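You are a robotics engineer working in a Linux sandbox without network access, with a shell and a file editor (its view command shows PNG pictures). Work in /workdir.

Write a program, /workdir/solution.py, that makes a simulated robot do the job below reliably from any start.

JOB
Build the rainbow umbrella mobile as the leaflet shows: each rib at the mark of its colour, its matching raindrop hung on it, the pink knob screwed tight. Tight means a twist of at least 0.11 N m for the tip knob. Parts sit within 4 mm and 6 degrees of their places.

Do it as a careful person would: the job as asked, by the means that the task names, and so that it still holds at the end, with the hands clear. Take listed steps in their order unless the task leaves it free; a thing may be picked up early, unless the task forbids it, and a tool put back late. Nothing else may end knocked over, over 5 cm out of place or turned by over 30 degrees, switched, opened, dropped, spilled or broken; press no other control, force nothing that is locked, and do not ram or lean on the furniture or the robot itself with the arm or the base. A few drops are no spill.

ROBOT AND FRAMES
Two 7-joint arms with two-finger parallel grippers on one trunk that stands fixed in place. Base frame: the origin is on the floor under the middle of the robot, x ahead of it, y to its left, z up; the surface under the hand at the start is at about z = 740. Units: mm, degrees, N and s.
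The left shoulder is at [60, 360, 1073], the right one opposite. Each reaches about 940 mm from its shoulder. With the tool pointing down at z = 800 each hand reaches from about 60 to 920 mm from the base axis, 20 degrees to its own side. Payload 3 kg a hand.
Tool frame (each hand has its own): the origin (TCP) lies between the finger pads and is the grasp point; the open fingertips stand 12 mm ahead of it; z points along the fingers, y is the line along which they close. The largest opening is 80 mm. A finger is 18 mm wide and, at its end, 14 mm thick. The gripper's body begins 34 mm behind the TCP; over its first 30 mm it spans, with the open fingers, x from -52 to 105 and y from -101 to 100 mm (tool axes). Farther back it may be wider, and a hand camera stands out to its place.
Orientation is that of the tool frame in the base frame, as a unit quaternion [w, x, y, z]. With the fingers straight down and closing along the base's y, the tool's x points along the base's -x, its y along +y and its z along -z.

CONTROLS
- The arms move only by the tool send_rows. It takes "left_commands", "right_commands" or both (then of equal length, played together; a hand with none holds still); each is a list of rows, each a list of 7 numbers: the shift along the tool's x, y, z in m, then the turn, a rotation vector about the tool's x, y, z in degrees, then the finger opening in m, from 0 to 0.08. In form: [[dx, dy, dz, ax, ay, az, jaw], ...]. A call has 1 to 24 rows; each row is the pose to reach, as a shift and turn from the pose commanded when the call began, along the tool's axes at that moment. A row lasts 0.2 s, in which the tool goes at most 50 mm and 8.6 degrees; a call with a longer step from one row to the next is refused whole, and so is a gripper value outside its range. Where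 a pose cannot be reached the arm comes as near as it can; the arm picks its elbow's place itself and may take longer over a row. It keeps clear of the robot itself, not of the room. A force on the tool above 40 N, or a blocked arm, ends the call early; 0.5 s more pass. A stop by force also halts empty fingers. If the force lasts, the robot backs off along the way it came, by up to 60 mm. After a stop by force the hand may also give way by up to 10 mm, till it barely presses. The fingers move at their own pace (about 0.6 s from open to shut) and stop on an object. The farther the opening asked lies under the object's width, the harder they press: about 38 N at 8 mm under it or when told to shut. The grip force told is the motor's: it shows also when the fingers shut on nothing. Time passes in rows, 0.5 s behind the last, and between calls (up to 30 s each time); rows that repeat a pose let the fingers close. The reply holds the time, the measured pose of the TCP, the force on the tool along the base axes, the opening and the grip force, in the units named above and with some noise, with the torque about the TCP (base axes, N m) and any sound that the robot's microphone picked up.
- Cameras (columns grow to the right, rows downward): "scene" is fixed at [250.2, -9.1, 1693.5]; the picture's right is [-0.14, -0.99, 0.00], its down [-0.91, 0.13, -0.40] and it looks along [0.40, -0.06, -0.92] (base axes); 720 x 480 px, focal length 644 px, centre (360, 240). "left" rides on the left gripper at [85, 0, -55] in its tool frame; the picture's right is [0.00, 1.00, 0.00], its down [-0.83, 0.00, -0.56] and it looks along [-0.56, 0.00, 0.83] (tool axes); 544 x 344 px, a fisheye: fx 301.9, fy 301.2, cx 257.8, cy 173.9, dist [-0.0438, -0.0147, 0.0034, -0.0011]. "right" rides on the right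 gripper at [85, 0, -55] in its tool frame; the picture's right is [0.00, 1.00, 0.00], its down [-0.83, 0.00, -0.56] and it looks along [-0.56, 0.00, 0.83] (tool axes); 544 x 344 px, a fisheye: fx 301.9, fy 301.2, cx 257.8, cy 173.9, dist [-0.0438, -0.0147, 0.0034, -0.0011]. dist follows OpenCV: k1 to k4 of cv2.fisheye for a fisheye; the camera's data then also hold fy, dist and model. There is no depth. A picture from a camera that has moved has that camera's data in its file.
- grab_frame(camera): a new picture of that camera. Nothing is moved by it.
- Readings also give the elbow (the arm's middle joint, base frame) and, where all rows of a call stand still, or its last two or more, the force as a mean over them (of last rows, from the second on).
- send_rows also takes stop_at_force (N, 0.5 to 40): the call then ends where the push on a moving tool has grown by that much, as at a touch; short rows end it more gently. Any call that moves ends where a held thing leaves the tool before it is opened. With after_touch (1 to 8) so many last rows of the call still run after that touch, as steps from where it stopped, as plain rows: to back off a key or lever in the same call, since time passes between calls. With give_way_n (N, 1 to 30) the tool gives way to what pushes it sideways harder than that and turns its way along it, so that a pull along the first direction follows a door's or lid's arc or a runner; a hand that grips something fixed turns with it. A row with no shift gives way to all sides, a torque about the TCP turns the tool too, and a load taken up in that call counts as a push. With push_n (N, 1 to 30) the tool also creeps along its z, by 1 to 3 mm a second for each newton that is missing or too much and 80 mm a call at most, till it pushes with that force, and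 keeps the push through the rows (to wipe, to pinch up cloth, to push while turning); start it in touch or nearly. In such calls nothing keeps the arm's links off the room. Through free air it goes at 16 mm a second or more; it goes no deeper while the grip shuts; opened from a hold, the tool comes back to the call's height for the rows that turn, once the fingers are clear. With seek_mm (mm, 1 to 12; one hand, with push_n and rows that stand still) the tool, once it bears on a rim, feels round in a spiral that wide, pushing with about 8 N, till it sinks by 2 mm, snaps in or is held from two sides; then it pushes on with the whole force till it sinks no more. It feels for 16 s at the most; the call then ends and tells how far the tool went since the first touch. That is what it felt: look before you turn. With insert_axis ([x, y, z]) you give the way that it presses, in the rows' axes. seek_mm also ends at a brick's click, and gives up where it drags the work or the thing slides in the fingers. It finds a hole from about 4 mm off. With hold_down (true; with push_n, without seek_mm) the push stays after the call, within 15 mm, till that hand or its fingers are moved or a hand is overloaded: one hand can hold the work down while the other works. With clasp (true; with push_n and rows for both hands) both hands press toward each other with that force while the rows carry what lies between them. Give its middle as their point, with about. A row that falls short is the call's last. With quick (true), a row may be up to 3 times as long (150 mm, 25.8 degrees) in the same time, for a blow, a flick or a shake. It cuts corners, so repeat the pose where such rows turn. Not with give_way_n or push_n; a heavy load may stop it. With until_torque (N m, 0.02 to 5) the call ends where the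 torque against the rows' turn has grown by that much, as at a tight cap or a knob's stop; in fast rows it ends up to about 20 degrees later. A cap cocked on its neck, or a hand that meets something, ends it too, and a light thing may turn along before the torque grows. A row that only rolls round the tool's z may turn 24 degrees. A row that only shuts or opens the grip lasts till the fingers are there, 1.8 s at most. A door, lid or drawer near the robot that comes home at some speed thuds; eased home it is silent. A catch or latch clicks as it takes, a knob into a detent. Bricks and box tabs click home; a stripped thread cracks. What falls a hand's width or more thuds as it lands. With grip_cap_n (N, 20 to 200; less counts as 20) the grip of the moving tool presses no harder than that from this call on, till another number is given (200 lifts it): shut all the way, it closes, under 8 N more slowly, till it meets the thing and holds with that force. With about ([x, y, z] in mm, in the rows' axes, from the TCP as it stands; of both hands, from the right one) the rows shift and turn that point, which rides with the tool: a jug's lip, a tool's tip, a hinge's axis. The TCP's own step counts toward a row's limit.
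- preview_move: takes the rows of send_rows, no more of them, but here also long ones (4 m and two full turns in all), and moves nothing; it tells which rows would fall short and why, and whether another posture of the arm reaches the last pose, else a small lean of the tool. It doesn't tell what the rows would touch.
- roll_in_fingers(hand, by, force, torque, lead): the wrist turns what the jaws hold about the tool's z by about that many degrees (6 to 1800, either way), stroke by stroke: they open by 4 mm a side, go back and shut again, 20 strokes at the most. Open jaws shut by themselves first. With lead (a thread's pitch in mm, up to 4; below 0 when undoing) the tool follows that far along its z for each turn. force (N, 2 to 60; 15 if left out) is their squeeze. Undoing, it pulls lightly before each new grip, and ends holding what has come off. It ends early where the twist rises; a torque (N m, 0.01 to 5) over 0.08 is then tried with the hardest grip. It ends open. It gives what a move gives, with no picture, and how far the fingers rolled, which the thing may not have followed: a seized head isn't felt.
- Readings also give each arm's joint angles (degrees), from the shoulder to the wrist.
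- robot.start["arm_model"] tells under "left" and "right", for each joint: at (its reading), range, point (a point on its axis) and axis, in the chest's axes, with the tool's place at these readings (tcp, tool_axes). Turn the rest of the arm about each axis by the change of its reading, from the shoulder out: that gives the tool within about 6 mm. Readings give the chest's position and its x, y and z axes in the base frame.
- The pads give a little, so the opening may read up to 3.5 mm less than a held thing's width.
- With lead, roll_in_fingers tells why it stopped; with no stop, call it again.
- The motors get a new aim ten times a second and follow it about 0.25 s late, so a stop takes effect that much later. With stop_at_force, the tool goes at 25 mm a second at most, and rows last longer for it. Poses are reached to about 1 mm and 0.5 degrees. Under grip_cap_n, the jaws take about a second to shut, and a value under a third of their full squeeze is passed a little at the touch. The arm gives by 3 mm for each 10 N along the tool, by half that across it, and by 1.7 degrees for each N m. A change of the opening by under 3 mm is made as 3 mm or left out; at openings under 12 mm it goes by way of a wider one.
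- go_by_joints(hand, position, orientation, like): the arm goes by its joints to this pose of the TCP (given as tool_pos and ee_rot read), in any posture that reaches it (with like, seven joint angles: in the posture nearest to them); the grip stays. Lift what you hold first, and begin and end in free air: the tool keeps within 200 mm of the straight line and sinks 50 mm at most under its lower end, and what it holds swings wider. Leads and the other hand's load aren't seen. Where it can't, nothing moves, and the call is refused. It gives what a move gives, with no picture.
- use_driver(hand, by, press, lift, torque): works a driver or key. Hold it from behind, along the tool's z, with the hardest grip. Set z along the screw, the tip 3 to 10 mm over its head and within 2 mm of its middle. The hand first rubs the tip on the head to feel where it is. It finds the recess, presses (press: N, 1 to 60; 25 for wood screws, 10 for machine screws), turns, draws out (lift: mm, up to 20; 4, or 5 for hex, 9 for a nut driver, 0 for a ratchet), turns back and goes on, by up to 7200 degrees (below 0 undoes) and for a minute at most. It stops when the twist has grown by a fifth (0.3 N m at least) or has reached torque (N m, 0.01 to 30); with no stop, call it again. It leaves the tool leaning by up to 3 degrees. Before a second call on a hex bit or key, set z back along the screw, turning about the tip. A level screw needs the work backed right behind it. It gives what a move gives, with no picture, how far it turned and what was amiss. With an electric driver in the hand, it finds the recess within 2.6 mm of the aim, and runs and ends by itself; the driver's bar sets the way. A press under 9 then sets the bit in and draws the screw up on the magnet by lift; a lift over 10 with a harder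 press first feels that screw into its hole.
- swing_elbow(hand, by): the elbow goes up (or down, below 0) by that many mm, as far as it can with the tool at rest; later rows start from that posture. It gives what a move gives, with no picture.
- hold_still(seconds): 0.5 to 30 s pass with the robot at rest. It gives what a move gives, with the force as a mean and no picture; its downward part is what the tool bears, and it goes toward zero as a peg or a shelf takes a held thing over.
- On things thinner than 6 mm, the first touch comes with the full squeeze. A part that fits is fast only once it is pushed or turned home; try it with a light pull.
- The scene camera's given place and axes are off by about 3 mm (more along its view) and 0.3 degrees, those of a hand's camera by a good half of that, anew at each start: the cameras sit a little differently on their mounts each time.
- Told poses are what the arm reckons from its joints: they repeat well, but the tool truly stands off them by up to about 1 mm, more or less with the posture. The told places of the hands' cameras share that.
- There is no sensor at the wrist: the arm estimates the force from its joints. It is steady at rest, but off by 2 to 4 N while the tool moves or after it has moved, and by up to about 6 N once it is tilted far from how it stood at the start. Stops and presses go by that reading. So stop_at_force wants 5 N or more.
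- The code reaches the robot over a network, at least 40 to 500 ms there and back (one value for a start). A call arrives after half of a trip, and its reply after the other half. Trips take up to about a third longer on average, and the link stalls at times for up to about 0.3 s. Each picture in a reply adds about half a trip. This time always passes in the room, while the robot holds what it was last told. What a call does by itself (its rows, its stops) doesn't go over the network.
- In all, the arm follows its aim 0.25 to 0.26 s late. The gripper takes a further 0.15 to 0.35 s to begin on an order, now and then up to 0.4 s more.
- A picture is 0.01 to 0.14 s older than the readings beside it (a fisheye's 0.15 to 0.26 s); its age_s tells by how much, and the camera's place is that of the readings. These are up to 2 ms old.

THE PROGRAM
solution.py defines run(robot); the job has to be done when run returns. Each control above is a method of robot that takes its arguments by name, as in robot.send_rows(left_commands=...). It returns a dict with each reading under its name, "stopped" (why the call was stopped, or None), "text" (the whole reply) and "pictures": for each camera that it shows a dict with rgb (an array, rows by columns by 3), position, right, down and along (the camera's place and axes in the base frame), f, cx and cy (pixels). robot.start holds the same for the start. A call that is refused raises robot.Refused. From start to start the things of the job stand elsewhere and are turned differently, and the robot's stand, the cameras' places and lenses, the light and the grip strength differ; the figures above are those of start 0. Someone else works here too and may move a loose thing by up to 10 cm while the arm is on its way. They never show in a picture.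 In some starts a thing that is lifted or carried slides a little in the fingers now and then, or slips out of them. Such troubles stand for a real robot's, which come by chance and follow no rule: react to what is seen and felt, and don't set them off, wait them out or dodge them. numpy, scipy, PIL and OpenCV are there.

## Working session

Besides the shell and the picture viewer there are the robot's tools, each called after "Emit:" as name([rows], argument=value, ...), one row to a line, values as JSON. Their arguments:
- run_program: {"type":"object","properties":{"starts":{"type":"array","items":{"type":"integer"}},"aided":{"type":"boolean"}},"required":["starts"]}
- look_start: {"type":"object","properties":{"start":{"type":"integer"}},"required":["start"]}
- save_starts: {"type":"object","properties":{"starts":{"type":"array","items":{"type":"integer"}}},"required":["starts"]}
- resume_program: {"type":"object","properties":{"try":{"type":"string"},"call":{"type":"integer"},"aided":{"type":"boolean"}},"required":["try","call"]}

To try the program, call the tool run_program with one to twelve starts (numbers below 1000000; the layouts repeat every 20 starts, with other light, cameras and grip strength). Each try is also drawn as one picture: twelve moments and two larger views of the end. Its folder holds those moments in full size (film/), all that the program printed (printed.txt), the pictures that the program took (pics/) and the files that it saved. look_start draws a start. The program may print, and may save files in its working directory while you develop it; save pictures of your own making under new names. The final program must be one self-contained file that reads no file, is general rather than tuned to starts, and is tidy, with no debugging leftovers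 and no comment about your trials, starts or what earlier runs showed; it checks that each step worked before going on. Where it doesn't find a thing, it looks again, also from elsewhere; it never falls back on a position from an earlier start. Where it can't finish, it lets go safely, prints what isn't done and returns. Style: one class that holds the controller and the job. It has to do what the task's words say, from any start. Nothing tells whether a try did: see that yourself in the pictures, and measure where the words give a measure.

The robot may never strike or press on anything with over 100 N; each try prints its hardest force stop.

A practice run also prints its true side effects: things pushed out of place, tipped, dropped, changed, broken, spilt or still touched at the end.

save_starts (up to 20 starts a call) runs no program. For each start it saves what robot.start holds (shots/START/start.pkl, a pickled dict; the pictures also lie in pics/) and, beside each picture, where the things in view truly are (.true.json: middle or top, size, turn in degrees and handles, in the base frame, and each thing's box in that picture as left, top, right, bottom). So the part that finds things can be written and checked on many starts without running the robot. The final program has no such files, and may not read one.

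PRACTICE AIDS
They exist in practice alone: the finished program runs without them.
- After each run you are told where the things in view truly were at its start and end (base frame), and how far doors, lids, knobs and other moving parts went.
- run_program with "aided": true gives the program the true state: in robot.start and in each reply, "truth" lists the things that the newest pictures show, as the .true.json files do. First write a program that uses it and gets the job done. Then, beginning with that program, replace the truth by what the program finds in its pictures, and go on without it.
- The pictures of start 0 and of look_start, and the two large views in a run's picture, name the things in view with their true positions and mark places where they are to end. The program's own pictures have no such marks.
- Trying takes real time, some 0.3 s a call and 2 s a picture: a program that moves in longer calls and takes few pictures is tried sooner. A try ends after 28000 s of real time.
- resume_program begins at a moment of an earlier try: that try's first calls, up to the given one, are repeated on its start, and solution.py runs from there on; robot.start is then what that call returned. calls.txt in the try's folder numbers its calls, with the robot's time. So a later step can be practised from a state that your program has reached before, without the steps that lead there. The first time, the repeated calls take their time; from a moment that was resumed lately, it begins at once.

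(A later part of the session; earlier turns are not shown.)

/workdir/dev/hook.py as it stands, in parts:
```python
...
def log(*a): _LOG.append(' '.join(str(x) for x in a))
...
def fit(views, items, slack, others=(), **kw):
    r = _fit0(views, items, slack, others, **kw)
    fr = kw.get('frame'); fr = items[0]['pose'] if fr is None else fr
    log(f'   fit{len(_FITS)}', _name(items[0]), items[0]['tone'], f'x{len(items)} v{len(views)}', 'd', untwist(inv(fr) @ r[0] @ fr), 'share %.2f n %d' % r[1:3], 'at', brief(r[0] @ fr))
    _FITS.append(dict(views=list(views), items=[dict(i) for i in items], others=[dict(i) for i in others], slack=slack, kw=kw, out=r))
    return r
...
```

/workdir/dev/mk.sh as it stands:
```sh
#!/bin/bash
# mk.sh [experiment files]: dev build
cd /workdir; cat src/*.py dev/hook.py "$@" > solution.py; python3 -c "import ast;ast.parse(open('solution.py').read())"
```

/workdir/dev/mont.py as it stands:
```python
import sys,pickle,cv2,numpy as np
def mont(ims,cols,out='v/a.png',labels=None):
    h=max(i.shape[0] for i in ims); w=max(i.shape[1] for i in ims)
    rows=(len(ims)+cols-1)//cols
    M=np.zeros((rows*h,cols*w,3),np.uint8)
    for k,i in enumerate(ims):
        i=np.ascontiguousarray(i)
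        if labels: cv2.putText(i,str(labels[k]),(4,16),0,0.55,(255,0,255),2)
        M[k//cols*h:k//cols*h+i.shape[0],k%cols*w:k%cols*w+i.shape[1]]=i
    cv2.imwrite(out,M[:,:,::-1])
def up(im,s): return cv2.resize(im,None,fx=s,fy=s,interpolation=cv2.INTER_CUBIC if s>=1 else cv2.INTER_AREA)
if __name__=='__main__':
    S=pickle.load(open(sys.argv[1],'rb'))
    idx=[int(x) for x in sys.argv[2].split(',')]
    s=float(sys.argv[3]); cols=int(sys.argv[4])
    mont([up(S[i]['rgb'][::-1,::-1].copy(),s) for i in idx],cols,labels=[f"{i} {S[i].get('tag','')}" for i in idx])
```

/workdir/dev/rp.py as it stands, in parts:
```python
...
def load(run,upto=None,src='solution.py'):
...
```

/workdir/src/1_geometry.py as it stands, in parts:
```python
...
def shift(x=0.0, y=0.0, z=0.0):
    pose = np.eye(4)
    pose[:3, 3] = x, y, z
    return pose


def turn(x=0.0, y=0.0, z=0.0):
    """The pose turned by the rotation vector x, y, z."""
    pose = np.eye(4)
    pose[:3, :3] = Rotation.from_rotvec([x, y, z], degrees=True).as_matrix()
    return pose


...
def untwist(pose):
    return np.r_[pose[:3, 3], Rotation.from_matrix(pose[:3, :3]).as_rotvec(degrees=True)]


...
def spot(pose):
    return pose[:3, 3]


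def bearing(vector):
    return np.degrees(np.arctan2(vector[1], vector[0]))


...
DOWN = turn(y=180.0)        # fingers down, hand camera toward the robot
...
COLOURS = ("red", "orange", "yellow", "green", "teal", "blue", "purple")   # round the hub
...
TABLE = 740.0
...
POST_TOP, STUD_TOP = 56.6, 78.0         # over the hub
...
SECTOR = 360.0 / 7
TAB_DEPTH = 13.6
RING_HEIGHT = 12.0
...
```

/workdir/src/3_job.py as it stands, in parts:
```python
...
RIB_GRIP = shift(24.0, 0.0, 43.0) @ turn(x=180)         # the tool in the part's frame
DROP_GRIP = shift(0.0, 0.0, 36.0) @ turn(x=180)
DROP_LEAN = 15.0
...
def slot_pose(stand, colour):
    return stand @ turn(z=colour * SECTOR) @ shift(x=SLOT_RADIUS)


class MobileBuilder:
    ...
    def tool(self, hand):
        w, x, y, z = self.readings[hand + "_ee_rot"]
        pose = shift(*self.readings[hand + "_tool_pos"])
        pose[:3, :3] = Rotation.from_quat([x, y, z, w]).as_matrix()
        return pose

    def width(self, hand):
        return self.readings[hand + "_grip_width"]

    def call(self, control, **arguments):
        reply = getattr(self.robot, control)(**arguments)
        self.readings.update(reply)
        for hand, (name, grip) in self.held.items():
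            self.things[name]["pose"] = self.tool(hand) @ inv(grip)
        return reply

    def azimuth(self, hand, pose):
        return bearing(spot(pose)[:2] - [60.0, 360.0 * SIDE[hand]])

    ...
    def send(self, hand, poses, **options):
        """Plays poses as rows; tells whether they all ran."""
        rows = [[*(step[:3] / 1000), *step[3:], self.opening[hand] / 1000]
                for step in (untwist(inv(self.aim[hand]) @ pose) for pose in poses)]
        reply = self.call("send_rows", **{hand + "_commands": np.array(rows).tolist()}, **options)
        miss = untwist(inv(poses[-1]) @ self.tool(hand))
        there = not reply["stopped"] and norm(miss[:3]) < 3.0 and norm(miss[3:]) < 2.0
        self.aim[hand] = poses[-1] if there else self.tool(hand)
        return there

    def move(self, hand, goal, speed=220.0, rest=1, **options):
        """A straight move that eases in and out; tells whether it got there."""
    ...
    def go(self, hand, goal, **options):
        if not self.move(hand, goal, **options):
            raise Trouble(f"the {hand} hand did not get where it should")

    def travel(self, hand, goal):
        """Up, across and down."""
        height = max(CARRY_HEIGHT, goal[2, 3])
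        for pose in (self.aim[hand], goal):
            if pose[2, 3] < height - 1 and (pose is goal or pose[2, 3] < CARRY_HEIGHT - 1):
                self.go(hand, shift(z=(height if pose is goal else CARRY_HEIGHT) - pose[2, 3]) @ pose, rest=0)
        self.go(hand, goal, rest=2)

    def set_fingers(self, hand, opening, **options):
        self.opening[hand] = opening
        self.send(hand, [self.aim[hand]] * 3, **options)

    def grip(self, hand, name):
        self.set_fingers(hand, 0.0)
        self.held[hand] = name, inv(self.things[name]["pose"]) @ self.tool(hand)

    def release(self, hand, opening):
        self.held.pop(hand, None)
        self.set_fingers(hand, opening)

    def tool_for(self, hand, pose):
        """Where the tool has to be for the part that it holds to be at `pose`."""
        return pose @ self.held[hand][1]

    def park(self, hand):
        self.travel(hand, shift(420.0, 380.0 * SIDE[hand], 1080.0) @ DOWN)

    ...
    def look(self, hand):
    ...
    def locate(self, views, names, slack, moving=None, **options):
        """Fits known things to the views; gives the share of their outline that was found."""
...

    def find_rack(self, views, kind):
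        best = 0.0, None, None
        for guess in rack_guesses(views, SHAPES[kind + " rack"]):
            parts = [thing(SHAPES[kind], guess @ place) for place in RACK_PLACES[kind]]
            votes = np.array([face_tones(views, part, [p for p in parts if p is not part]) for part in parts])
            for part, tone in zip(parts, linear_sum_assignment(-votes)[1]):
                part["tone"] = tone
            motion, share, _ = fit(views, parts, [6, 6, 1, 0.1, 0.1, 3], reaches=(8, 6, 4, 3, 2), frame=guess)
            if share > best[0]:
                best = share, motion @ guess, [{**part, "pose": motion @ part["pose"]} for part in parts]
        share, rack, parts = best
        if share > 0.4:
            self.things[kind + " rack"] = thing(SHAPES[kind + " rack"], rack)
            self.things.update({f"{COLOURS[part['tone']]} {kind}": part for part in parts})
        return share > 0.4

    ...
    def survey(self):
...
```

View /workdir/v/a.png

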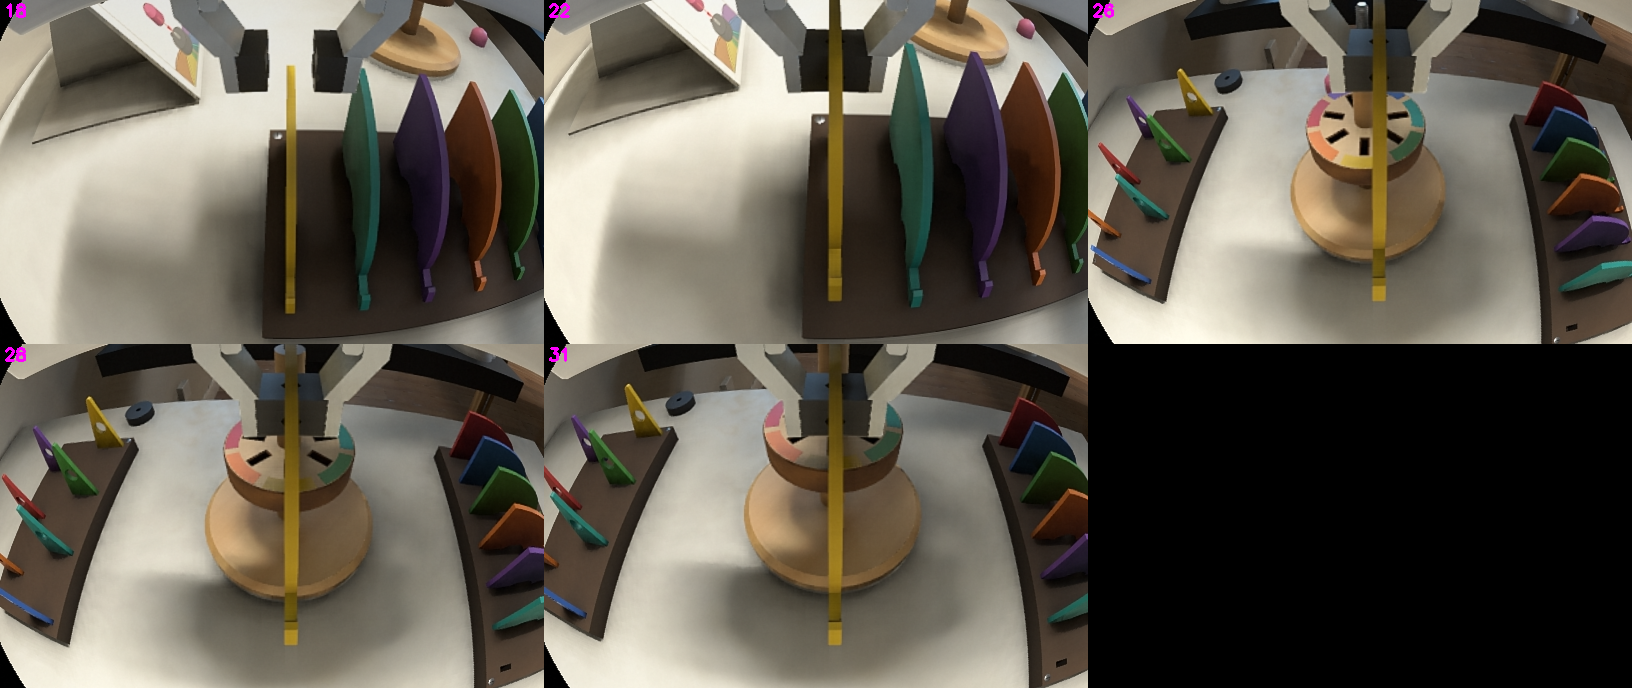

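```bash
cd /workdir && python3 - <<'EOF'
p='src/3_job.py'; s=open(p).read()
s=s.replace('''        there = not reply["stopped"] and norm(miss[:3]) < 3.0 and norm(miss[3:]) < 2.0
''','''        there = not reply["stopped"] and norm(miss[:3]) < 9.0 and norm(miss[3:]) < 3.0
''')
s=s.replace('''    def find_rack(self''','''    def level(self, name, height, moving=None):
        """Sets a thing upright at the height at which it stands on the table."""
        pose = self.things[name]["pose"]
        motion = shift(*spot(pose)[:2], height) @ turn(z=bearing(pose[:3, 0])) @ inv(pose)
        for key in moving or [name]:
            self.things[key]["pose"] = motion @ self.things[key]["pose"]

    def find_rack(self''')
open(p,'w').write(s)
EOF
cat > dev/x1.py <<'EOF'
def experiment(robot):
    b=MobileBuilder(robot)
    b.survey()
    T=b.things
    def stand(v,names=('stand',)):
        b.level('stand',828,b.mounted)
        b.locate([v],list(names),[3,3,.7,.2,.2,2],moving=b.mounted)
    h='left'
    b.level('stand',828)
    # stand
    POST=shift(z=50)@DOWN
    def post(): return shift(*spot(T['stand']['pose']))@POST
    b.set_fingers(h,50); b.travel(h,shift(z=70)@post()); stand(b.look(h))
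    b.go(h,post(),speed=80); b.grip(h,'stand')
    site=shift(590,-37,828); psi=b.azimuth(h,site)
    yaw=bearing(T['stand']['pose'][:3,0]); d=(302+psi+SECTOR/2-yaw+SECTOR/2)%SECTOR-SECTOR/2
    G=site@turn(z=yaw+d); log('turn stand by',d)
    b.go(h,shift(z=6)@b.aim[h],speed=30); b.go(h,b.tool_for(h,shift(z=6)@G),speed=60); b.go(h,b.tool_for(h,G),speed=15)
    b.release(h,50); b.go(h,shift(z=70)@b.aim[h]); stand(b.look(h))
    for k,dx,dy in ((0,0,0),(1,0,0),(2,2,0),(3,0,1.5),(4,-3,0),(5,0,-2.5),(6,0,0)):
        name=COLOURS[k]+' rib'; log('=====',name,dx,dy)
        b.opening[h]=16
        b.travel(h,shift(z=45)@T[name]['pose']@RIB_GRIP)
        v=b.look(h)
        ribs=[c+' rib' for c in COLOURS if c+' rib' not in b.mounted]
        b.locate([v],ribs,[2,2,1,.1,.1,.5],frame=T[name]['pose'])
        b.locate([v],[name],[.5,.5,.3,1,1,1],reaches=(3,2,2))
        b.go(h,T[name]['pose']@RIB_GRIP,speed=80)
        b.grip(h,name)
        b.go(h,shift(z=30)@b.aim[h],speed=60)
        b.look(h)
        b.travel(h,b.tool_for(h,slot_pose(T['stand']['pose'],k)@shift(0,8,40)))
        stand(b.look(h))
        S=slot_pose(T['stand']['pose'],k)@shift(dx,dy,0)
        b.go(h,b.tool_for(h,S@shift(z=TAB_DEPTH+4)),speed=60,rest=2)
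        log('  track',untwist(inv(S)@T[name]['pose']))
        ok=b.move(h,b.tool_for(h,S@shift(z=-2.5)),speed=6,stop_at_force=8)
        log('  seat',ok,untwist(inv(S)@T[name]['pose']))
        if untwist(inv(S)@T[name]['pose'])[2]>3:
            b.send(h,[b.aim[h]]*4,push_n=12,seek_mm=4); b.aim[h]=b.tool(h)
            log('  seek',untwist(inv(S)@T[name]['pose']))
        b.look(h)
        b.release(h,16)
        b.mounted.append(name); T[name]['pose']=slot_pose(T['stand']['pose'],k)
        b.go(h,shift(z=45)@b.aim[h],speed=80)
        v=b.look(h); stand(v)
        fit([v],[T[name]],[1,1,1,3,3,3],[t for n,t in T.items() if n!=name])
    for name,gz,op,seat in (('ring',15,60,POST_TOP),('knob',17,50,POST_TOP+RING_HEIGHT)):
        log('=====',name)
        def at(): return shift(*spot(T[name]['pose']))@shift(z=gz)@DOWN
        b.level(name,TABLE); b.opening[h]=op
        b.travel(h,shift(z=60)@at()); v=b.look(h)
        b.level(name,TABLE); b.locate([v],[name],[3,3,.7,.1,.1,.1],reaches=(10,6,4,2,2)); b.level(name,TABLE)
        b.go(h,at(),speed=80); b.grip(h,name); b.go(h,shift(z=40)@b.aim[h],speed=60)
        v=b.look(h)
        fit([v],[T[name]],[2,2,2,.1,.1,.1])
        def over(z): return shift(*spot(T['stand']['pose']))@shift(z=z)@turn(z=bearing(T[name]['pose'][:3,0]))
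        b.travel(h,b.tool_for(h,over(STUD_TOP+40))); stand(b.look(h),b.mounted)
        b.go(h,b.tool_for(h,over(STUD_TOP+5)),speed=60,rest=2); b.look(h)
        ok=b.move(h,b.tool_for(h,over(seat-2.5)),speed=6,stop_at_force=8)
        log('  seat',ok,untwist(inv(over(seat))@T[name]['pose']))
        b.look(h)
        if name=='knob':
            for i in range(4):
                b.call('roll_in_fingers',hand=h,by=720,force=15,torque=0.16,lead=2.0); b.aim[h]=b.tool(h); b.opening[h]=b.width(h)
                b.look(h)
                if 'twist' in b.readings['text'] or b.readings['stopped']: break
        b.release(h,op); b.mounted.append(name); T[name]['pose']=over(seat)
        b.go(h,shift(z=60)@b.aim[h],speed=80); stand(b.look(h),b.mounted)
    b.park(h)
    h='right'
    for k in range(7):
        name=COLOURS[k]+' raindrop'; log('=====',name)
        b.opening[h]=16
        b.travel(h,shift(z=45)@T[name]['pose']@DROP_GRIP)
        v=b.look(h)
        drops=[c+' raindrop' for c in COLOURS if c+' raindrop' not in b.mounted]
        b.locate([v],drops,[2,2,1,.1,.1,.5],frame=T[name]['pose'])
        b.locate([v],[name],[.5,.5,.3,1,1,1],reaches=(3,2,2))
        b.go(h,T[name]['pose']@DROP_GRIP,speed=80)
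        b.grip(h,name)
        b.go(h,shift(z=30)@b.aim[h],speed=60)
        b.look(h)
        rib=T[COLOURS[k]+' rib']
        def hook(x,z,s,lean=DROP_LEAN): return b.tool_for(h,rib['pose']@shift(x,0,z)@turn(y=lean)@turn(z=s))
        s=min((-90,90),key=lambda s:abs(b.yaw(h,hook(100,4,s))-b.azimuth(h,hook(100,4,s))-57))
        b.travel(h,hook(104,4.3,s)); v=b.look(h)
        stand(v,[n for n in b.mounted if 'rain' not in n])
        b.locate([v],[COLOURS[k]+' rib'],[.5,.5,.3,1,1,1],reaches=(3,2,2))
        b.go(h,hook(97,4.3,s),speed=20,rest=2); b.look(h)
        ok=b.move(h,hook(78.5,4.3,s),speed=8,stop_at_force=5); b.look(h)
        b.go(h,hook(77,-1,s),speed=10); 
        b.release(h,12); b.set_fingers(h,22)
        b.mounted.append(name); T[name]['pose']=rib['pose']@shift(78.5,0,-2)@turn(z=s)
        b.go(h,b.aim[h]@shift(z=-40),speed=60)
        v=b.look(h)
        fit([v],[T[name]],[2,2,2,5,5,5],[t for n,t in T.items() if n!=name])
    b.park(h)
EOF
dev/mk.sh dev/x1.py
```

```text
(no output)
```

Emit:
run_program(starts=[0])

```text
start 0: the program ran to its end; ended at 335 s after 166 calls; force stops 0; side effects: mobile crown is still touched; picture: runs/008_start0/film.png
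truly, at the start (base frame, mm): mobile stand middle [576.0, -27.0, 824.0], turned 145.0 degrees; umbrella rib middle [495.0, 183.0, 779.0], turned 90.0 degrees; raindrop pendant middle [600.0, -287.0, 784.0], turned -90.0 degrees; umbrella rib middle [600.0, 183.0, 779.0], turned 90.0 degrees; raindrop pendant middle [664.0, -287.0, 784.0], turned -90.0 degrees; umbrella rib middle [705.0, 183.0, 779.0], turned 90.0 degrees; raindrop pendant middle [504.0, -223.0, 784.0], turned -90.0 degrees; umbrella rib middle [565.0, 183.0, 779.0], turned 90.0 degrees; raindrop pendant middle [568.0, -223.0, 784.0], turned -90.0 degrees; umbrella rib middle [670.0, 183.0, 779.0], turned 90.0 degrees; raindrop pendant middle [632.0, -223.0, 784.0], turned -90.0 degrees; umbrella rib middle [530.0, 183.0, 779.0], turned 90.0 degrees; raindrop pendant middle [696.0, -223.0, 784.0], turned -90.0 degrees; umbrella rib middle [635.0, 183.0, 779.0], turned 90.0 degrees; raindrop pendant middle [536.0, -287.0, 784.0], turned -90.0 degrees; crown ring middle [430.0, -223.0, 746.0], turned -35.0 degrees
truly, at the end (base frame, mm): mobile stand middle [600.0, -34.0, 824.0], turned 125.0 degrees; umbrella rib middle [571.0, -89.0, 849.0], turned -119.0 degrees; raindrop pendant middle [600.0, -287.0, 784.0], turned -90.0 degrees; umbrella rib middle [625.0, -91.0, 849.0], turned -68.0 degrees; raindrop pendant middle [664.0, -287.0, 784.0], turned -90.0 degrees; umbrella rib middle [660.0, -51.0, 849.0], turned -16.0 degrees; raindrop pendant middle [504.0, -223.0, 784.0], turned -90.0 degrees; umbrella rib middle [652.0, 2.0, 849.0], turned 35.0 degrees; raindrop pendant middle [568.0, -223.0, 784.0], turned -90.0 degrees; umbrella rib middle [604.0, 29.0, 849.0], turned 87.0 degrees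; raindrop pendant middle [632.0, -223.0, 784.0], turned -90.0 degrees; umbrella rib middle [554.0, 8.0, 849.0], turned 138.0 degrees; raindrop pendant middle [696.0, -223.0, 784.0], turned -90.0 degrees; umbrella rib middle [501.0, -87.0, 742.0], turned 74.0 degrees; raindrop pendant middle [536.0, -287.0, 784.0], turned -90.0 degrees; crown ring middle [432.0, -218.0, 984.0], turned -34.0 degrees
er(STUD_TOP+40))); stand(b.look(h),b.mounted)
    ~~~~~~~~^^^^^^^^^^^^^^^^^^^^^^^^^^^^^^^^^^^
  File "solution.py", line 591, in travel
    self.go(hand, shift(z=(height if pose is goal else CARRY_HEIGHT) - pose[2, 3]) @ pose, rest=0)
    ~~~~~~~^^^^^^^^^^^^^^^^^^^^^^^^^^^^^^^^^^^^^^^^^^^^^^^^^^^^^^^^^^^^^^^^^^^^^^^^^^^^^^^^^^^^^^^
  File "solution.py", line 584, in go
    raise Trouble(f"the {hand} hand did not get where it should")
<run_path>.Trouble: the left hand did not get where it should
```

```bash
cd /workdir && sed -n '/^#11/,$p' runs/008_start0/log.txt | cut -c1-230 | grep -v '^  File\|^    [a-z~]*[(.~]' | grep -v 'picture' | awk '/stop_at|STOP|fit|====|track|seat|seek|text|turn|REFU/' | sed 's/  */ /g'; tail -22 runs/008_start0/log.txt | head -8; ls -la runs/008_start0
```

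```text
 fit19 stand None x1 v1 d [-0.56 -0.6 -0.7 -0.04 -0.01 -0.06] share 0.97 n 201 at [576.7 -27.2 827.3 -99.2 -0. -0. ]
turn stand by -21.33370514745456
 fit20 stand None x1 v1 d [-0.07 0.67 -0.71 -0.03 -0.01 -0.03] share 0.97 n 201 at [ 590.8 -36.9 827.3 -120.3 -0. -0. ]
===== red rib 0 0
 fit21 rib 0 x7 v1 d [-0.15 1.04 -0.63 0.01 -0.05 -0.25] share 0.81 n 583 at [494.4 141.9 756.9 89.8 -0.1 0.1]
 fit22 rib 0 x1 v1 d [ 0.03 -0.08 0.01 0.08 -0.11 0.08] share 0.92 n 123 at [494.5 141.9 756.9 89.9 -0.2 0.2]
 fit23 stand None x1 v1 d [ 0.1 -0.52 -0.66 -0. -0.06 -0.02] share 0.99 n 168 at [ 590.3 -36.7 827.3 -120.4 -0.1 -0. ]
 track [-0.71 0.07 17. -0.02 -0.03 0.02]
#37 send l 20 {'stop_at_force': 8} p [568.4 -75. 870.3] F [-1. 3.7 7. ] w 3.6 t 76.7 
 seat True [-0.65 0. 0.03 -0.1 0.29 0.17]
 fit24 stand None x1 v1 d [ 0.21 -0.06 -0.72 -0.02 -0.04 0.01] share 1.00 n 186 at [ 590.1 -36.9 827.3 -120.3 -0. -0. ]
 fit25 rib 0 x1 v1 d [ 0.96 -0.03 0.62 -0.35 0.06 0.09] share 1.00 n 153 at [ 579.1 -55.6 827.9 -120.3 0. -0.4]
===== orange rib 0 0
 fit26 rib 1 x6 v1 d [-0.06 -0.16 0.03 -0.04 -0.06 0.08] share 0.80 n 593 at [599.6 141.5 756.7 89.9 -0.1 0.1]
 fit27 rib 1 x1 v1 d [ 0.04 0. -0.01 -0.09 -0.1 -0.04] share 0.97 n 130 at [599.6 141.6 756.7 89.9 -0.2 -0. ]
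 fit28 stand None x1 v1 d [-0.08 0.26 -0.41 -0. -0.03 0.26] share 0.95 n 99 at [ 590.4 -36.9 827.6 -120.1 -0. -0. ]
 track [-0.04 -0.16 17.62 0.02 0.08 0.04]
#57 send l 20 {'stop_at_force': 8} p [606.6 -78.4 882.1] F [0.3 2.1 1.5] w 3.6 t 115.2 STOP stopped in row 10 (left hand): the force on the tool changed by as much as was asked; the commanded pose now lies on the row's line, as fa
 seat False [-0.58 -0.16 11.72 0.02 0.08 0.04]
#58 send l 4 {'push_n': 12, 'seek_mm': 4} p [605.9 -78.6 869.7] F [0.5 1.8 2.4] w 3.6 t 119.5 STOP stopped in row 4 (left hand): it sank and bears again, or is held from two sides; the commanded pose is now the measured one
 text: clock: 119.5 | left_tool_pos: [605.9, -78.6, 869.7] | left_ee_rot: [-0.003, 0.826, -0.564, 0.001] | left_ft_force: [0.5, 1.8, 2.4] | left_mean force: [-0.16, 2.85, 7.73] | left_moment: [-0.02, 0.04, -0.01] | left_grip_w
 seek [-0.75 -0.74 -0.62 0.21 0.2 0.04]
 fit29 stand None x1 v1 d [-0.06 0.09 -0.38 0.01 -0.02 -0.17] share 0.86 n 102 at [ 590.5 -36.9 827.6 -120.3 -0. 0. ]
 fit30 rib 1 x1 v1 d [ 0.63 -0.5 0.25 0.08 1.03 0.18] share 1.00 n 152 at [597.8 -57.1 827.9 -68.7 1. 0.1]
===== yellow rib 2 0
 fit31 rib 2 x5 v1 d [ 0.11 -0.12 -0.08 -0.08 -0. 0.24] share 0.73 n 372 at [704.7 141.5 756.5 90.2 -0.1 0. ]
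 fit32 rib 2 x1 v1 d [ 0.11 -0.08 0. -0.28 -0.02 -0.05] share 0.97 n 125 at [704.8 141.6 756.5 90.1 -0.2 -0.3]
 fit33 stand None x1 v1 d [-0.3 -0.21 -0.35 0.03 0. 0. ] share 1.00 n 105 at [ 590.5 -36.6 827.6 -120.3 0. 0. ]
 track [ 0.32 0.36 17.65 0.3 -0.06 0.07]
#77 send l 20 {'stop_at_force': 8} p [635.1 -51.5 885.2] F [ 1. -0.2 1.1] w 3.6 t 155.1 STOP stopped in row 10 (left hand): the force on the tool changed by as much as was asked; the commanded pose now lies on the row's line, as
 seat False [ 0.43 -0.34 13.55 0.3 -0.06 0.07]
#78 send l 4 {'push_n': 12, 'seek_mm': 4} p [632.7 -49.2 870.9] F [1. 1.1 1.4] w 3.6 t 161.6 STOP stopped in row 4 (left hand): it sank and bears again, or is held from two sides; the commanded pose is now the measured one
 text: clock: 161.6 | left_tool_pos: [632.7, -49.2, 870.9] | left_ee_rot: [0.005, 0.988, -0.151, 0.003] | left_ft_force: [1.0, 1.1, 1.4] | left_mean force: [0.85, 0.47, 7.82] | left_moment: [0.03, 0.44, -0.19] | left_grip_widt
 seek [-2.66 0.59 -0.69 -0.3 0.08 0.29]
 fit34 stand None x1 v1 d [ 0. 0.22 -0.36 0.02 0. 0.15] share 0.92 n 109 at [ 590.7 -36.7 827.6 -120.1 0. 0. ]
 fit35 rib 2 x1 v1 d [ 0.56 -0.22 0.06 -0.1 0.98 -0.05] share 0.96 n 129 at [610.9 -43.2 827.7 -17.3 1. -0.1]
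===== green rib 0 1.5
 fit36 rib 3 x4 v1 d [ 0.51 0.25 -0.22 0.05 -0.03 -0.32] share 0.83 n 399 at [564.5 141.6 756.3 89.8 -0.2 0.1]
 fit37 rib 3 x1 v1 d [ 0.08 0.07 -0.01 0.14 -0.09 -0.04] share 0.97 n 130 at [564.4 141.7 756.3 89.8 -0.3 0.2]
 fit38 stand None x1 v1 d [-0.16 -0.49 -0.44 0.02 0.02 -0.02] share 0.98 n 110 at [ 590.3 -36.3 827.6 -120.1 0. 0. ]
 track [-0.39 -0.88 17.05 -0.18 0.13 0.27]
#96 send l 20 {'stop_at_force': 8} p [626. -11.3 869.4] F [-0.2 -2.3 5.9] w 3.6 t 195.9 
 seat True [-0.67 -1.03 -0.6 -0.25 0.28 -0.09]
 fit39 stand None x1 v1 d [-0.07 0.06 -0.45 0.03 0.02 -0.04] share 0.85 n 107 at [ 590.4 -36.3 827.6 -120.2 0. 0. ]
 fit40 rib 3 x1 v1 d [ 0.53 0.26 -0.22 -0.11 2.67 0.14] share 0.96 n 129 at [607.9 -24.1 827.3 34.3 2.6 -0.1]
===== teal rib -3 0
 fit41 rib 4 x3 v1 d [ 0.27 0.03 0.33 -0.04 -0.01 0.24] share 0.81 n 287 at [669.4 141.6 756.5 90.1 -0.2 0. ]
 fit42 rib 4 x1 v1 d [ 0.01 0.02 0.02 -0.01 -0.09 -0.06] share 0.97 n 125 at [669.4 141.6 756.5 90. -0.3 0. ]
 fit43 stand None x1 v1 d [ 0.13 -0.23 -0.48 0. 0.03 0.04] share 1.00 n 106 at [ 590.2 -36.3 827.5 -120.1 0. 0. ]
 track [-0.22 -0.34 17.18 -0.05 -0. -0.03]
#114 send l 20 {'stop_at_force': 8} p [593.9 4.8 883.2] F [0.1 1.4 1. ] w 3.6 t 226.8 STOP stopped in row 10 (left hand): the force on the tool changed by as much as was asked; the commanded pose now lies on the row's line, as f
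 seat False [-0.09 -0.73 12.68 -0.05 -0. -0.03]
#115 send l 4 {'push_n': 12, 'seek_mm': 4} p [593.6 4.4 870.1] F [0.1 1.1 2.3] w 3.6 t 231.8 STOP stopped in row 4 (left hand): it sank and bears again, or is held from two sides; the commanded pose is now the measured one
 text: clock: 231.8 | left_tool_pos: [593.6, 4.4, 870.1] | left_ee_rot: [0.004, 0.729, 0.684, 0.001] | left_ft_force: [0.1, 1.1, 2.3] | left_mean force: [0.18, 3.39, 6.99] | left_moment: [0.0, 0.06, 0.22] | left_grip_width: 3.
 seek [-0.81 -1.11 -0.26 -0.47 0.39 0.78]
 fit44 stand None x1 v1 d [ 1.91 1.65 -0.37 0. 0.06 -0.22] share 0.91 n 96 at [ 590.6 -38.8 827.6 -120.3 0.1 0. ]
 fit45 rib 4 x1 v1 d [0.7 0.01 0.59 0.09 0.41 0.91] share 1.00 n 134 at [592.3 -17.4 828.2 86.3 0.4 0.1]
===== blue rib 0 -2.5
 fit46 rib 5 x2 v1 d [ 0.1 -0.09 0.17 0.01 -0. -0.22] share 0.86 n 224 at [529.5 141.5 756.7 89.9 -0.2 0. ]
 fit47 rib 5 x1 v1 d [ 0.02 -0.1 -0.02 -0.08 -0.15 0.06] share 0.97 n 130 at [529.6 141.5 756.7 89.9 -0.3 -0. ]
 fit48 stand None x1 v1 d [ 0.2 -0.37 -0.35 -0.01 0.01 0.06] share 0.99 n 76 at [ 590.2 -38.7 827.7 -120.3 0. -0. ]
 track [-0.42 0.24 17.13 -0.2 0.13 -0.37]
#133 send l 20 {'stop_at_force': 8} p [559.8 -6.3 883.4] F [0.2 1.5 2.5] w 3.6 t 261.8 STOP stopped in row 9 (left hand): the force on the tool changed by as much as was asked; the commanded pose now lies on the row's line, as fa
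 seat False [-0.69 0.39 13.43 -0.2 0.13 -0.37]
#134 send l 4 {'push_n': 12, 'seek_mm': 4} p [557.3 -8.8 869.3] F [ 1.3 -0.1 3.1] w 3.6 t 268.3 STOP stopped in row 4 (left hand): it sank and bears again, or is held from two sides; the commanded pose is now the measured one
 text: clock: 268.3 | left_tool_pos: [557.3, -8.8, 869.3] | left_ee_rot: [0.013, 0.368, 0.93, -0.001] | left_ft_force: [1.3, -0.1, 3.1] | left_mean force: [-0.13, 2.0, 8.7] | left_moment: [0.18, 0.13, -0.08] | left_grip_width:
 seek [-1.48 3.5 -0.15 -0.55 1.35 0.03]
 fit49 stand None x1 v1 d [ 0.14 0.06 -0.35 -0.02 0.02 0.21] share 0.96 n 86 at [ 590.2 -38.9 827.7 -120.1 0. -0. ]
 fit50 rib 5 x1 v1 d [ 0.76 0.35 0.77 -0.31 0.79 -0.27] share 0.99 n 133 at [574.2 -24.5 828.4 136.8 0.8 -0.3]
===== purple rib 0 0
 fit51 rib 6 x1 v1 d [ 2.35 -0.07 1.04 0. -0. 0.07] share 1.00 n 134 at [634.6 143.6 757.7 89.9 -0.2 0. ]
 fit52 rib 6 x1 v1 d [ 0.13 -0. 0.04 0. -0.28 0. ] share 1.00 n 134 at [634.6 143.7 757.7 89.9 -0.5 0. ]
 fit53 stand None x1 v1 d [ 0.61 0.17 -0.24 0. -0. 0.09] share 0.98 n 51 at [ 590. -39.5 827.8 -120. -0. 0. ]
 track [ 1.63 1.94 17.37 0.15 0. -0.36]
#152 send l 20 {'stop_at_force': 8} p [544.7 -47.6 877.3] F [-2.5 0.5 4.3] w 3.6 t 300.9 STOP stopped in row 14 (left hand): the force on the tool changed by as much as was asked; the commanded pose now lies on the row's line, a
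 seat False [ 1.61 0.97 6.98 -0.08 0.02 -0.13]
#153 send l 4 {'push_n': 12, 'seek_mm': 4} p [538.2 -46.5 866.4] F [ 0. -0.4 0.9] w 3.6 t 314.1 STOP stopped in row 4 (left hand): it sank and bears again, or is held from two sides; the commanded pose is now the measured one
 text: clock: 314.1 | left_tool_pos: [538.2, -46.5, 866.4] | left_ee_rot: [0.046, -0.104, 0.993, 0.014] | left_ft_force: [0.0, -0.4, 0.9] | left_mean force: [-1.79, 0.41, 8.56] | left_moment: [0.18, 0.03, -0.1] | left_grip_wid
 seek [ 4.08 -3.47 -1.49 -1.16 5.4 3.45]
 fit54 stand None x1 v1 d [-1.73 -3.21 -0.07 0. 0. -0.79] share 0.00 n 0 at [ 588.1 -36.4 827.9 -120.8 0. -0. ]
 fit55 rib 6 x1 v1 d [ 0. 0. 0. 0. 0. -0.] share 0.00 n 0 at [ 569.5 -42.6 828. -171.4 0. 0. ]
===== ring
 fit56 ring 8 x1 v1 d [-2.48 0.68 1.3 -0. -0. -0. ] share 1.00 n 64 at [ 428.7 -223. 741.3 -0. -0. -0. ]
 fit57 ring 8 x1 v1 d [-1.07 -0.39 0.32 -0. 0. -0. ] share 0.76 n 44 at [ 428.2 -222.8 779.7 -0. 0. -0. ]
#161 picture left
   fit56 ring 8 x1 v1 d [-2.48  0.68  1.3  -0.   -0.   -0.  ] share 1.00 n 64 at [ 428.7 -223.   741.3   -0.    -0.    -0. ]
#162 send l 7  p [ 428.3 -223.3  754.9] F [0.4 0.6 2.7] w 59.4 t 328.1 
#163 send l 3  p [ 428.4 -223.3  755.1] F [0.4 0.5 2.8] w 35.6 t 330.0 
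#164 send l 6  p [ 429.  -222.8  794.5] F [ 0.3  0.1 -2. ] w 35.6 t 332.3 
#165 picture left
   fit57 ring 8 x1 v1 d [-1.07 -0.39  0.32 -0.    0.   -0.  ] share 0.76 n 44 at [ 428.2 -222.8  779.7   -0.     0.    -0. ]
#166 send l 7  p [ 431.3 -217.7  992.6] F [  2.9   8.  -13.3] w 35.6 t 335.1 
total 27548
drwxr-xr-x  4 agent agent     4096 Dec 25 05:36 .
drwxr-xr-x 18 agent agent     4096 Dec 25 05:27 ..
-rw-r--r--  1 agent agent     3532 Jan  1  1970 calls.txt
drwxr-xr-x  2 agent agent     4096 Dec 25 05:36 film
-rw-r--r--  1 agent agent  1489727 Jan  1  1970 film.png
-rw-r--r--  1 agent agent    21961 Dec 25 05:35 log.txt
drwxr-xr-x  2 agent agent     4096 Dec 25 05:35 pics
-rw-r--r--  1 agent agent      501 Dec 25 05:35 printed.txt
-rw-r--r--  1 agent agent 26627364 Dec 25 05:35 rec.pkl
-rw-r--r--  1 agent agent    40433 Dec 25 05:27 solution.py
```

```bash
cd /workdir && python3 dev/rp.py pics 008_start0 141,145,150,154,157,161 3 1; python3 - <<'EOF'
import pickle
r=pickle.load(open('runs/008_start0/rec.pkl','rb'))
print(r[152][2]['stopped']); print(r[153][2]['text'][600:]); print(r[166][2]['text'][500:])
EOF
grep -n 'picture' runs/008_start0/log.txt | tail -8
```

```text
stopped in row 14 (left hand): the force on the tool changed by as much as was asked; the commanded pose now lies on the row's line, as far along as the tool got
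 -0.1, 150.1, -0.1, 64.0, -2.9]
right_elbow: [-48.0, -355.0, 1381.0]
left joints allow a turn about the tool's z of: [300.0, -100.0]
the left tool went since the first touch: [-6.6, 1.0, -10.8]
chest position: [0.2, -0.1, 1073.0]
chest axes: [[1.0, 0.0, 0.0], [0.0, 1.0, 0.0001], [0.0, -0.0001, 1.0]]
stopped in row 4 (left hand): it sank and bears again, or is held from two sides; the commanded pose is now the measured one
joint angles: [-2.8, -34.5, -1.2, 149.6, 0.9, 64.4, -4.0]
right_elbow: [-51.1, -356.1, 1379.8]
left joints allow a turn about the tool's z of: [290.0, -60.0]
chest position: [0.2, 0.0, 1073.0]
chest axes: [[1.0, 0.0, 0.0], [0.0, 1.0, 0.0], [0.0, 0.0, 1.0]]
214:#138 picture left
221:#142 picture left
227:#146 picture left
231:#150 picture left
240:#154 picture left
243:#157 picture left
250:#161 picture left
255:#165 picture left
```

View /workdir/v/a.png

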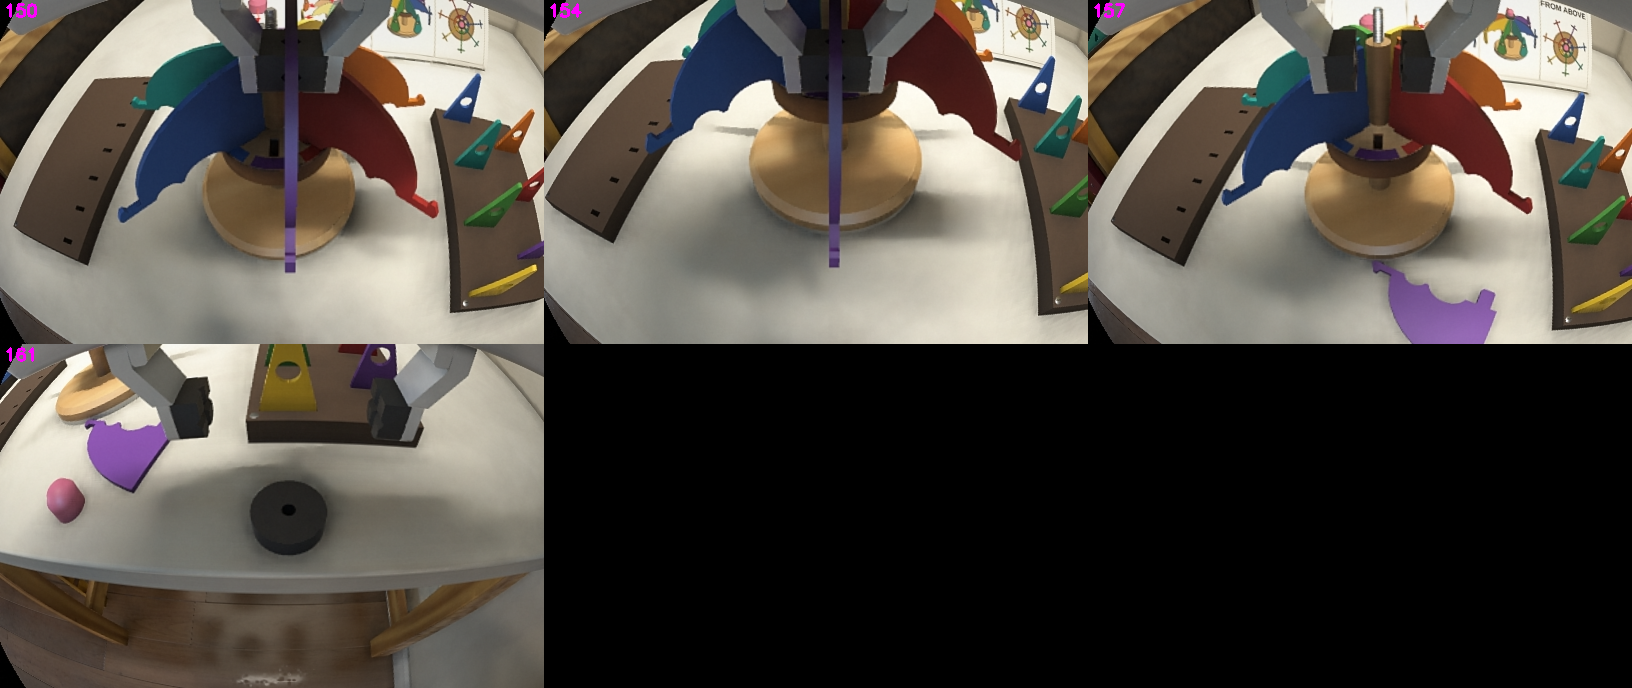

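```bash
cd /workdir && python3 - <<'EOF'
import sys,pickle; sys.path.insert(0,'dev')
from mont import *
rec=pickle.load(open('runs/008_start0/rec.pkl','rb'))
ids=[i for i,r in enumerate(rec) if r[0]=='grab_frame' and 22<i<156 and rec[i-1][2].get('left_grip_width',99)<6]+[142]
print(ids)
ims=[up(rec[i][2]['pictures']['left']['rgb'][::-1,::-1][:,255:325].copy(),1.05) for i in ids]
ims=[cv2.resize(i,None,fx=1,fy=2) for i in ims]
mont(ims,len(ims),labels=ids)
EOF
```

```text
[30, 35, 38, 50, 55, 59, 71, 75, 79, 90, 94, 97, 108, 112, 116, 127, 131, 135, 146, 150, 154, 142]
```

View /workdir/v/a.png

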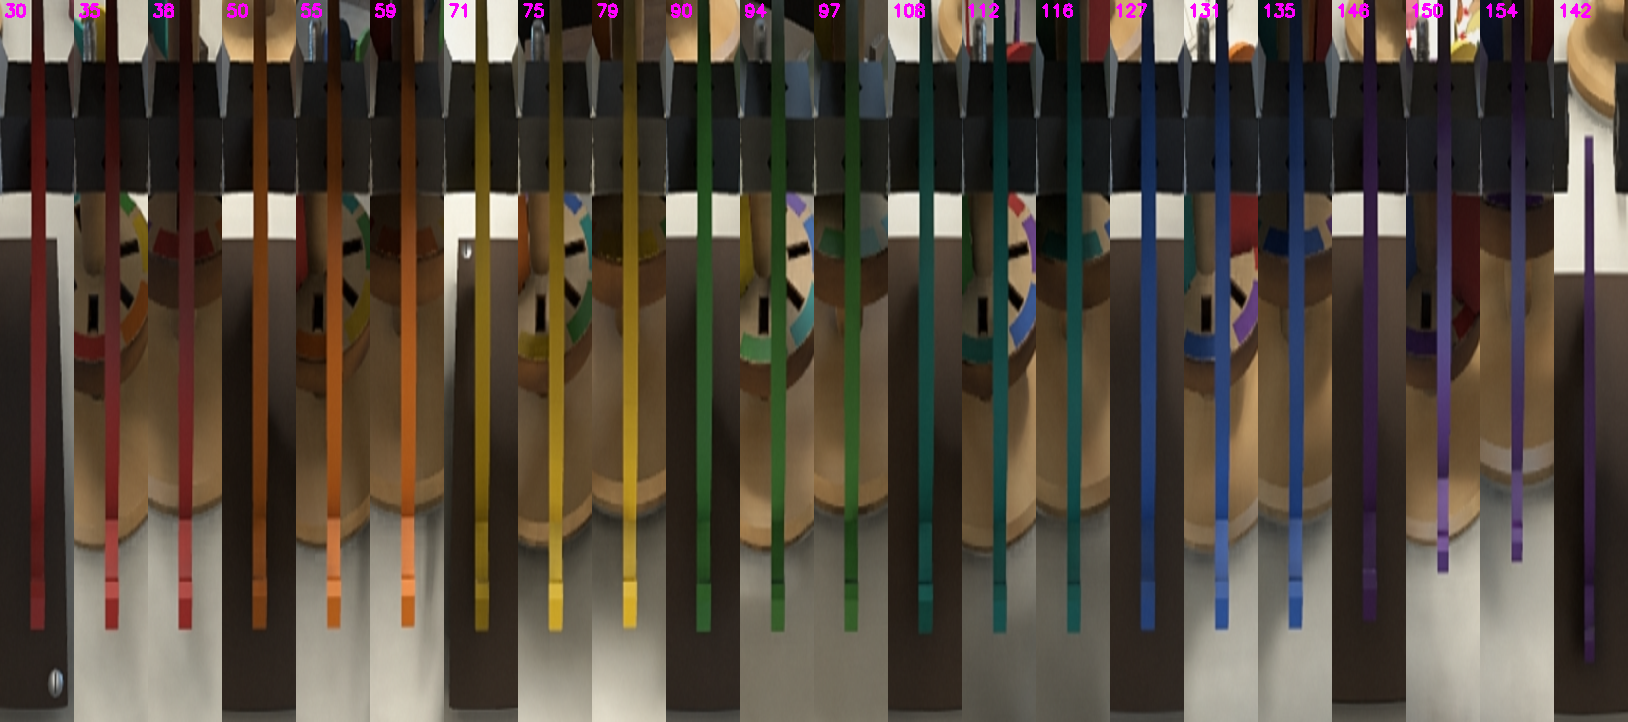

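```bash
cd /workdir && python3 - <<'EOF'
import sys,pickle; sys.path.insert(0,'dev')
from mont import *
S=pickle.load(open('runs/003_start0/shots.pkl','rb'))
for i,s in enumerate(S): print(i,s['tag'],s['cam'],np.round(s['position']),np.round(s['along'],2),s['read']['left_tool_pos'],s['read']['left_ee_rot'],s['read']['left_grip_width'])
mont([up(S[i]['rgb'][::-1,::-1].copy(),1.5) for i in (4,5,6,14)],2)
EOF
```

```text
0 above rib left [495. 253. 935.] [-0.   -0.56 -0.83] [494.6, 168.0, 880.2] [0.0, 0.708, 0.706, 0.0] 20.2
1 at rib left [495. 254. 852.] [-0.   -0.56 -0.83] [494.5, 168.3, 797.7] [-0.001, 0.708, 0.707, -0.001] 20.2
2 held rib left [495. 253. 852.] [-0.   -0.56 -0.83] [495.2, 167.7, 798.0] [0.0, 0.708, 0.707, 0.0] 3.6
3 lifted rib left [ 496.  254. 1054.] [-0.   -0.57 -0.82] [495.5, 168.4, 999.4] [0.001, 0.709, 0.705, -0.004] 3.6
4 rib side right [ 490. -130.  999.] [0. 1. 0.] [480.5, 89.4, 1019.9] [0.002, -0.003, 1.0, 0.001] 3.6
5 rib side right [491. -74. 940.] [-0.    0.96  0.27] [480.5, 89.4, 1020.0] [0.002, -0.003, 1.0, 0.001] 3.6
6 rib edge right [ 481. -141. 1019.] [-0.    1.    0.01] [480.3, 89.7, 1019.8] [0.0, 0.708, 0.706, -0.001] 3.6
7 at drop right [ 420. -224.  863.] [ 0.56  0.   -0.83] [494.7, 168.1, 999.6] [0.001, 0.706, 0.708, -0.001] 19.7
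8 held drop right [ 421. -224.  866.] [ 0.56  0.   -0.83] [494.7, 168.1, 999.6] [0.001, 0.706, 0.708, -0.002] 19.7
9 lifted drop right [ 418. -223.  950.] [ 0.56 -0.   -0.83] [494.8, 167.9, 999.6] [0.001, 0.706, 0.708, -0.002] 19.7
10 lifted drop later right [ 418. -223.  950.] [ 0.56 -0.   -0.83] [494.8, 168.1, 999.6] [0.001, 0.706, 0.708, -0.002] 19.7
11 drop face left [480.  77. 960.] [-0.01 -0.98  0.18] [479.2, -7.2, 1015.1] [0.382, 0.593, 0.592, -0.389] 79.9
12 drop own right [ 480. -176. 1075.] [ 0.    0.56 -0.83] [479.2, -7.2, 1015.1] [0.382, 0.593, 0.592, -0.389] 79.9
13 above ring right [ 345. -224.  856.] [ 0.56  0.   -0.83] [479.6, 72.5, 1015.7] [0.387, 0.593, 0.592, -0.385] 79.9
14 held ring right [ 347. -222.  810.] [ 0.56 -0.01 -0.83] [479.9, 72.5, 1015.4] [0.387, 0.593, 0.593, -0.385] 79.9
15 ring side left [480.  78. 960.] [ 0.   -0.98  0.18] [480.1, -6.6, 1015.2] [0.386, 0.593, 0.593, -0.385] 79.9
16 ring under left [480. 117. 960.] [ 0.   -0.98  0.18] [480.2, 31.9, 1016.3] [0.387, 0.593, 0.593, -0.385] 79.9
17 above knob right [358. -75. 854.] [ 0.56  0.01 -0.83] [479.4, 72.3, 1015.5] [0.382, 0.594, 0.592, -0.388] 79.9
18 held knob right [357. -74. 811.] [ 0.56 -0.   -0.83] [479.5, 72.4, 1015.4] [0.382, 0.594, 0.592, -0.388] 79.9
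19 knob side left [480.  78. 960.] [ 0.   -0.99  0.17] [480.4, -6.4, 1015.7] [0.385, 0.594, 0.595, -0.381] 79.9
20 knob under left [480. 116. 959.] [ 0.   -0.98  0.18] [480.2, 31.6, 1015.3] [0.386, 0.59, 0.594, -0.388] 79.9
21 stand held right [491. -27. 947.] [ 0.56 -0.   -0.83] [499.4, 250.7, 1050.2] [-0.001, -0.002, 1.0, 0.001] 79.9
```

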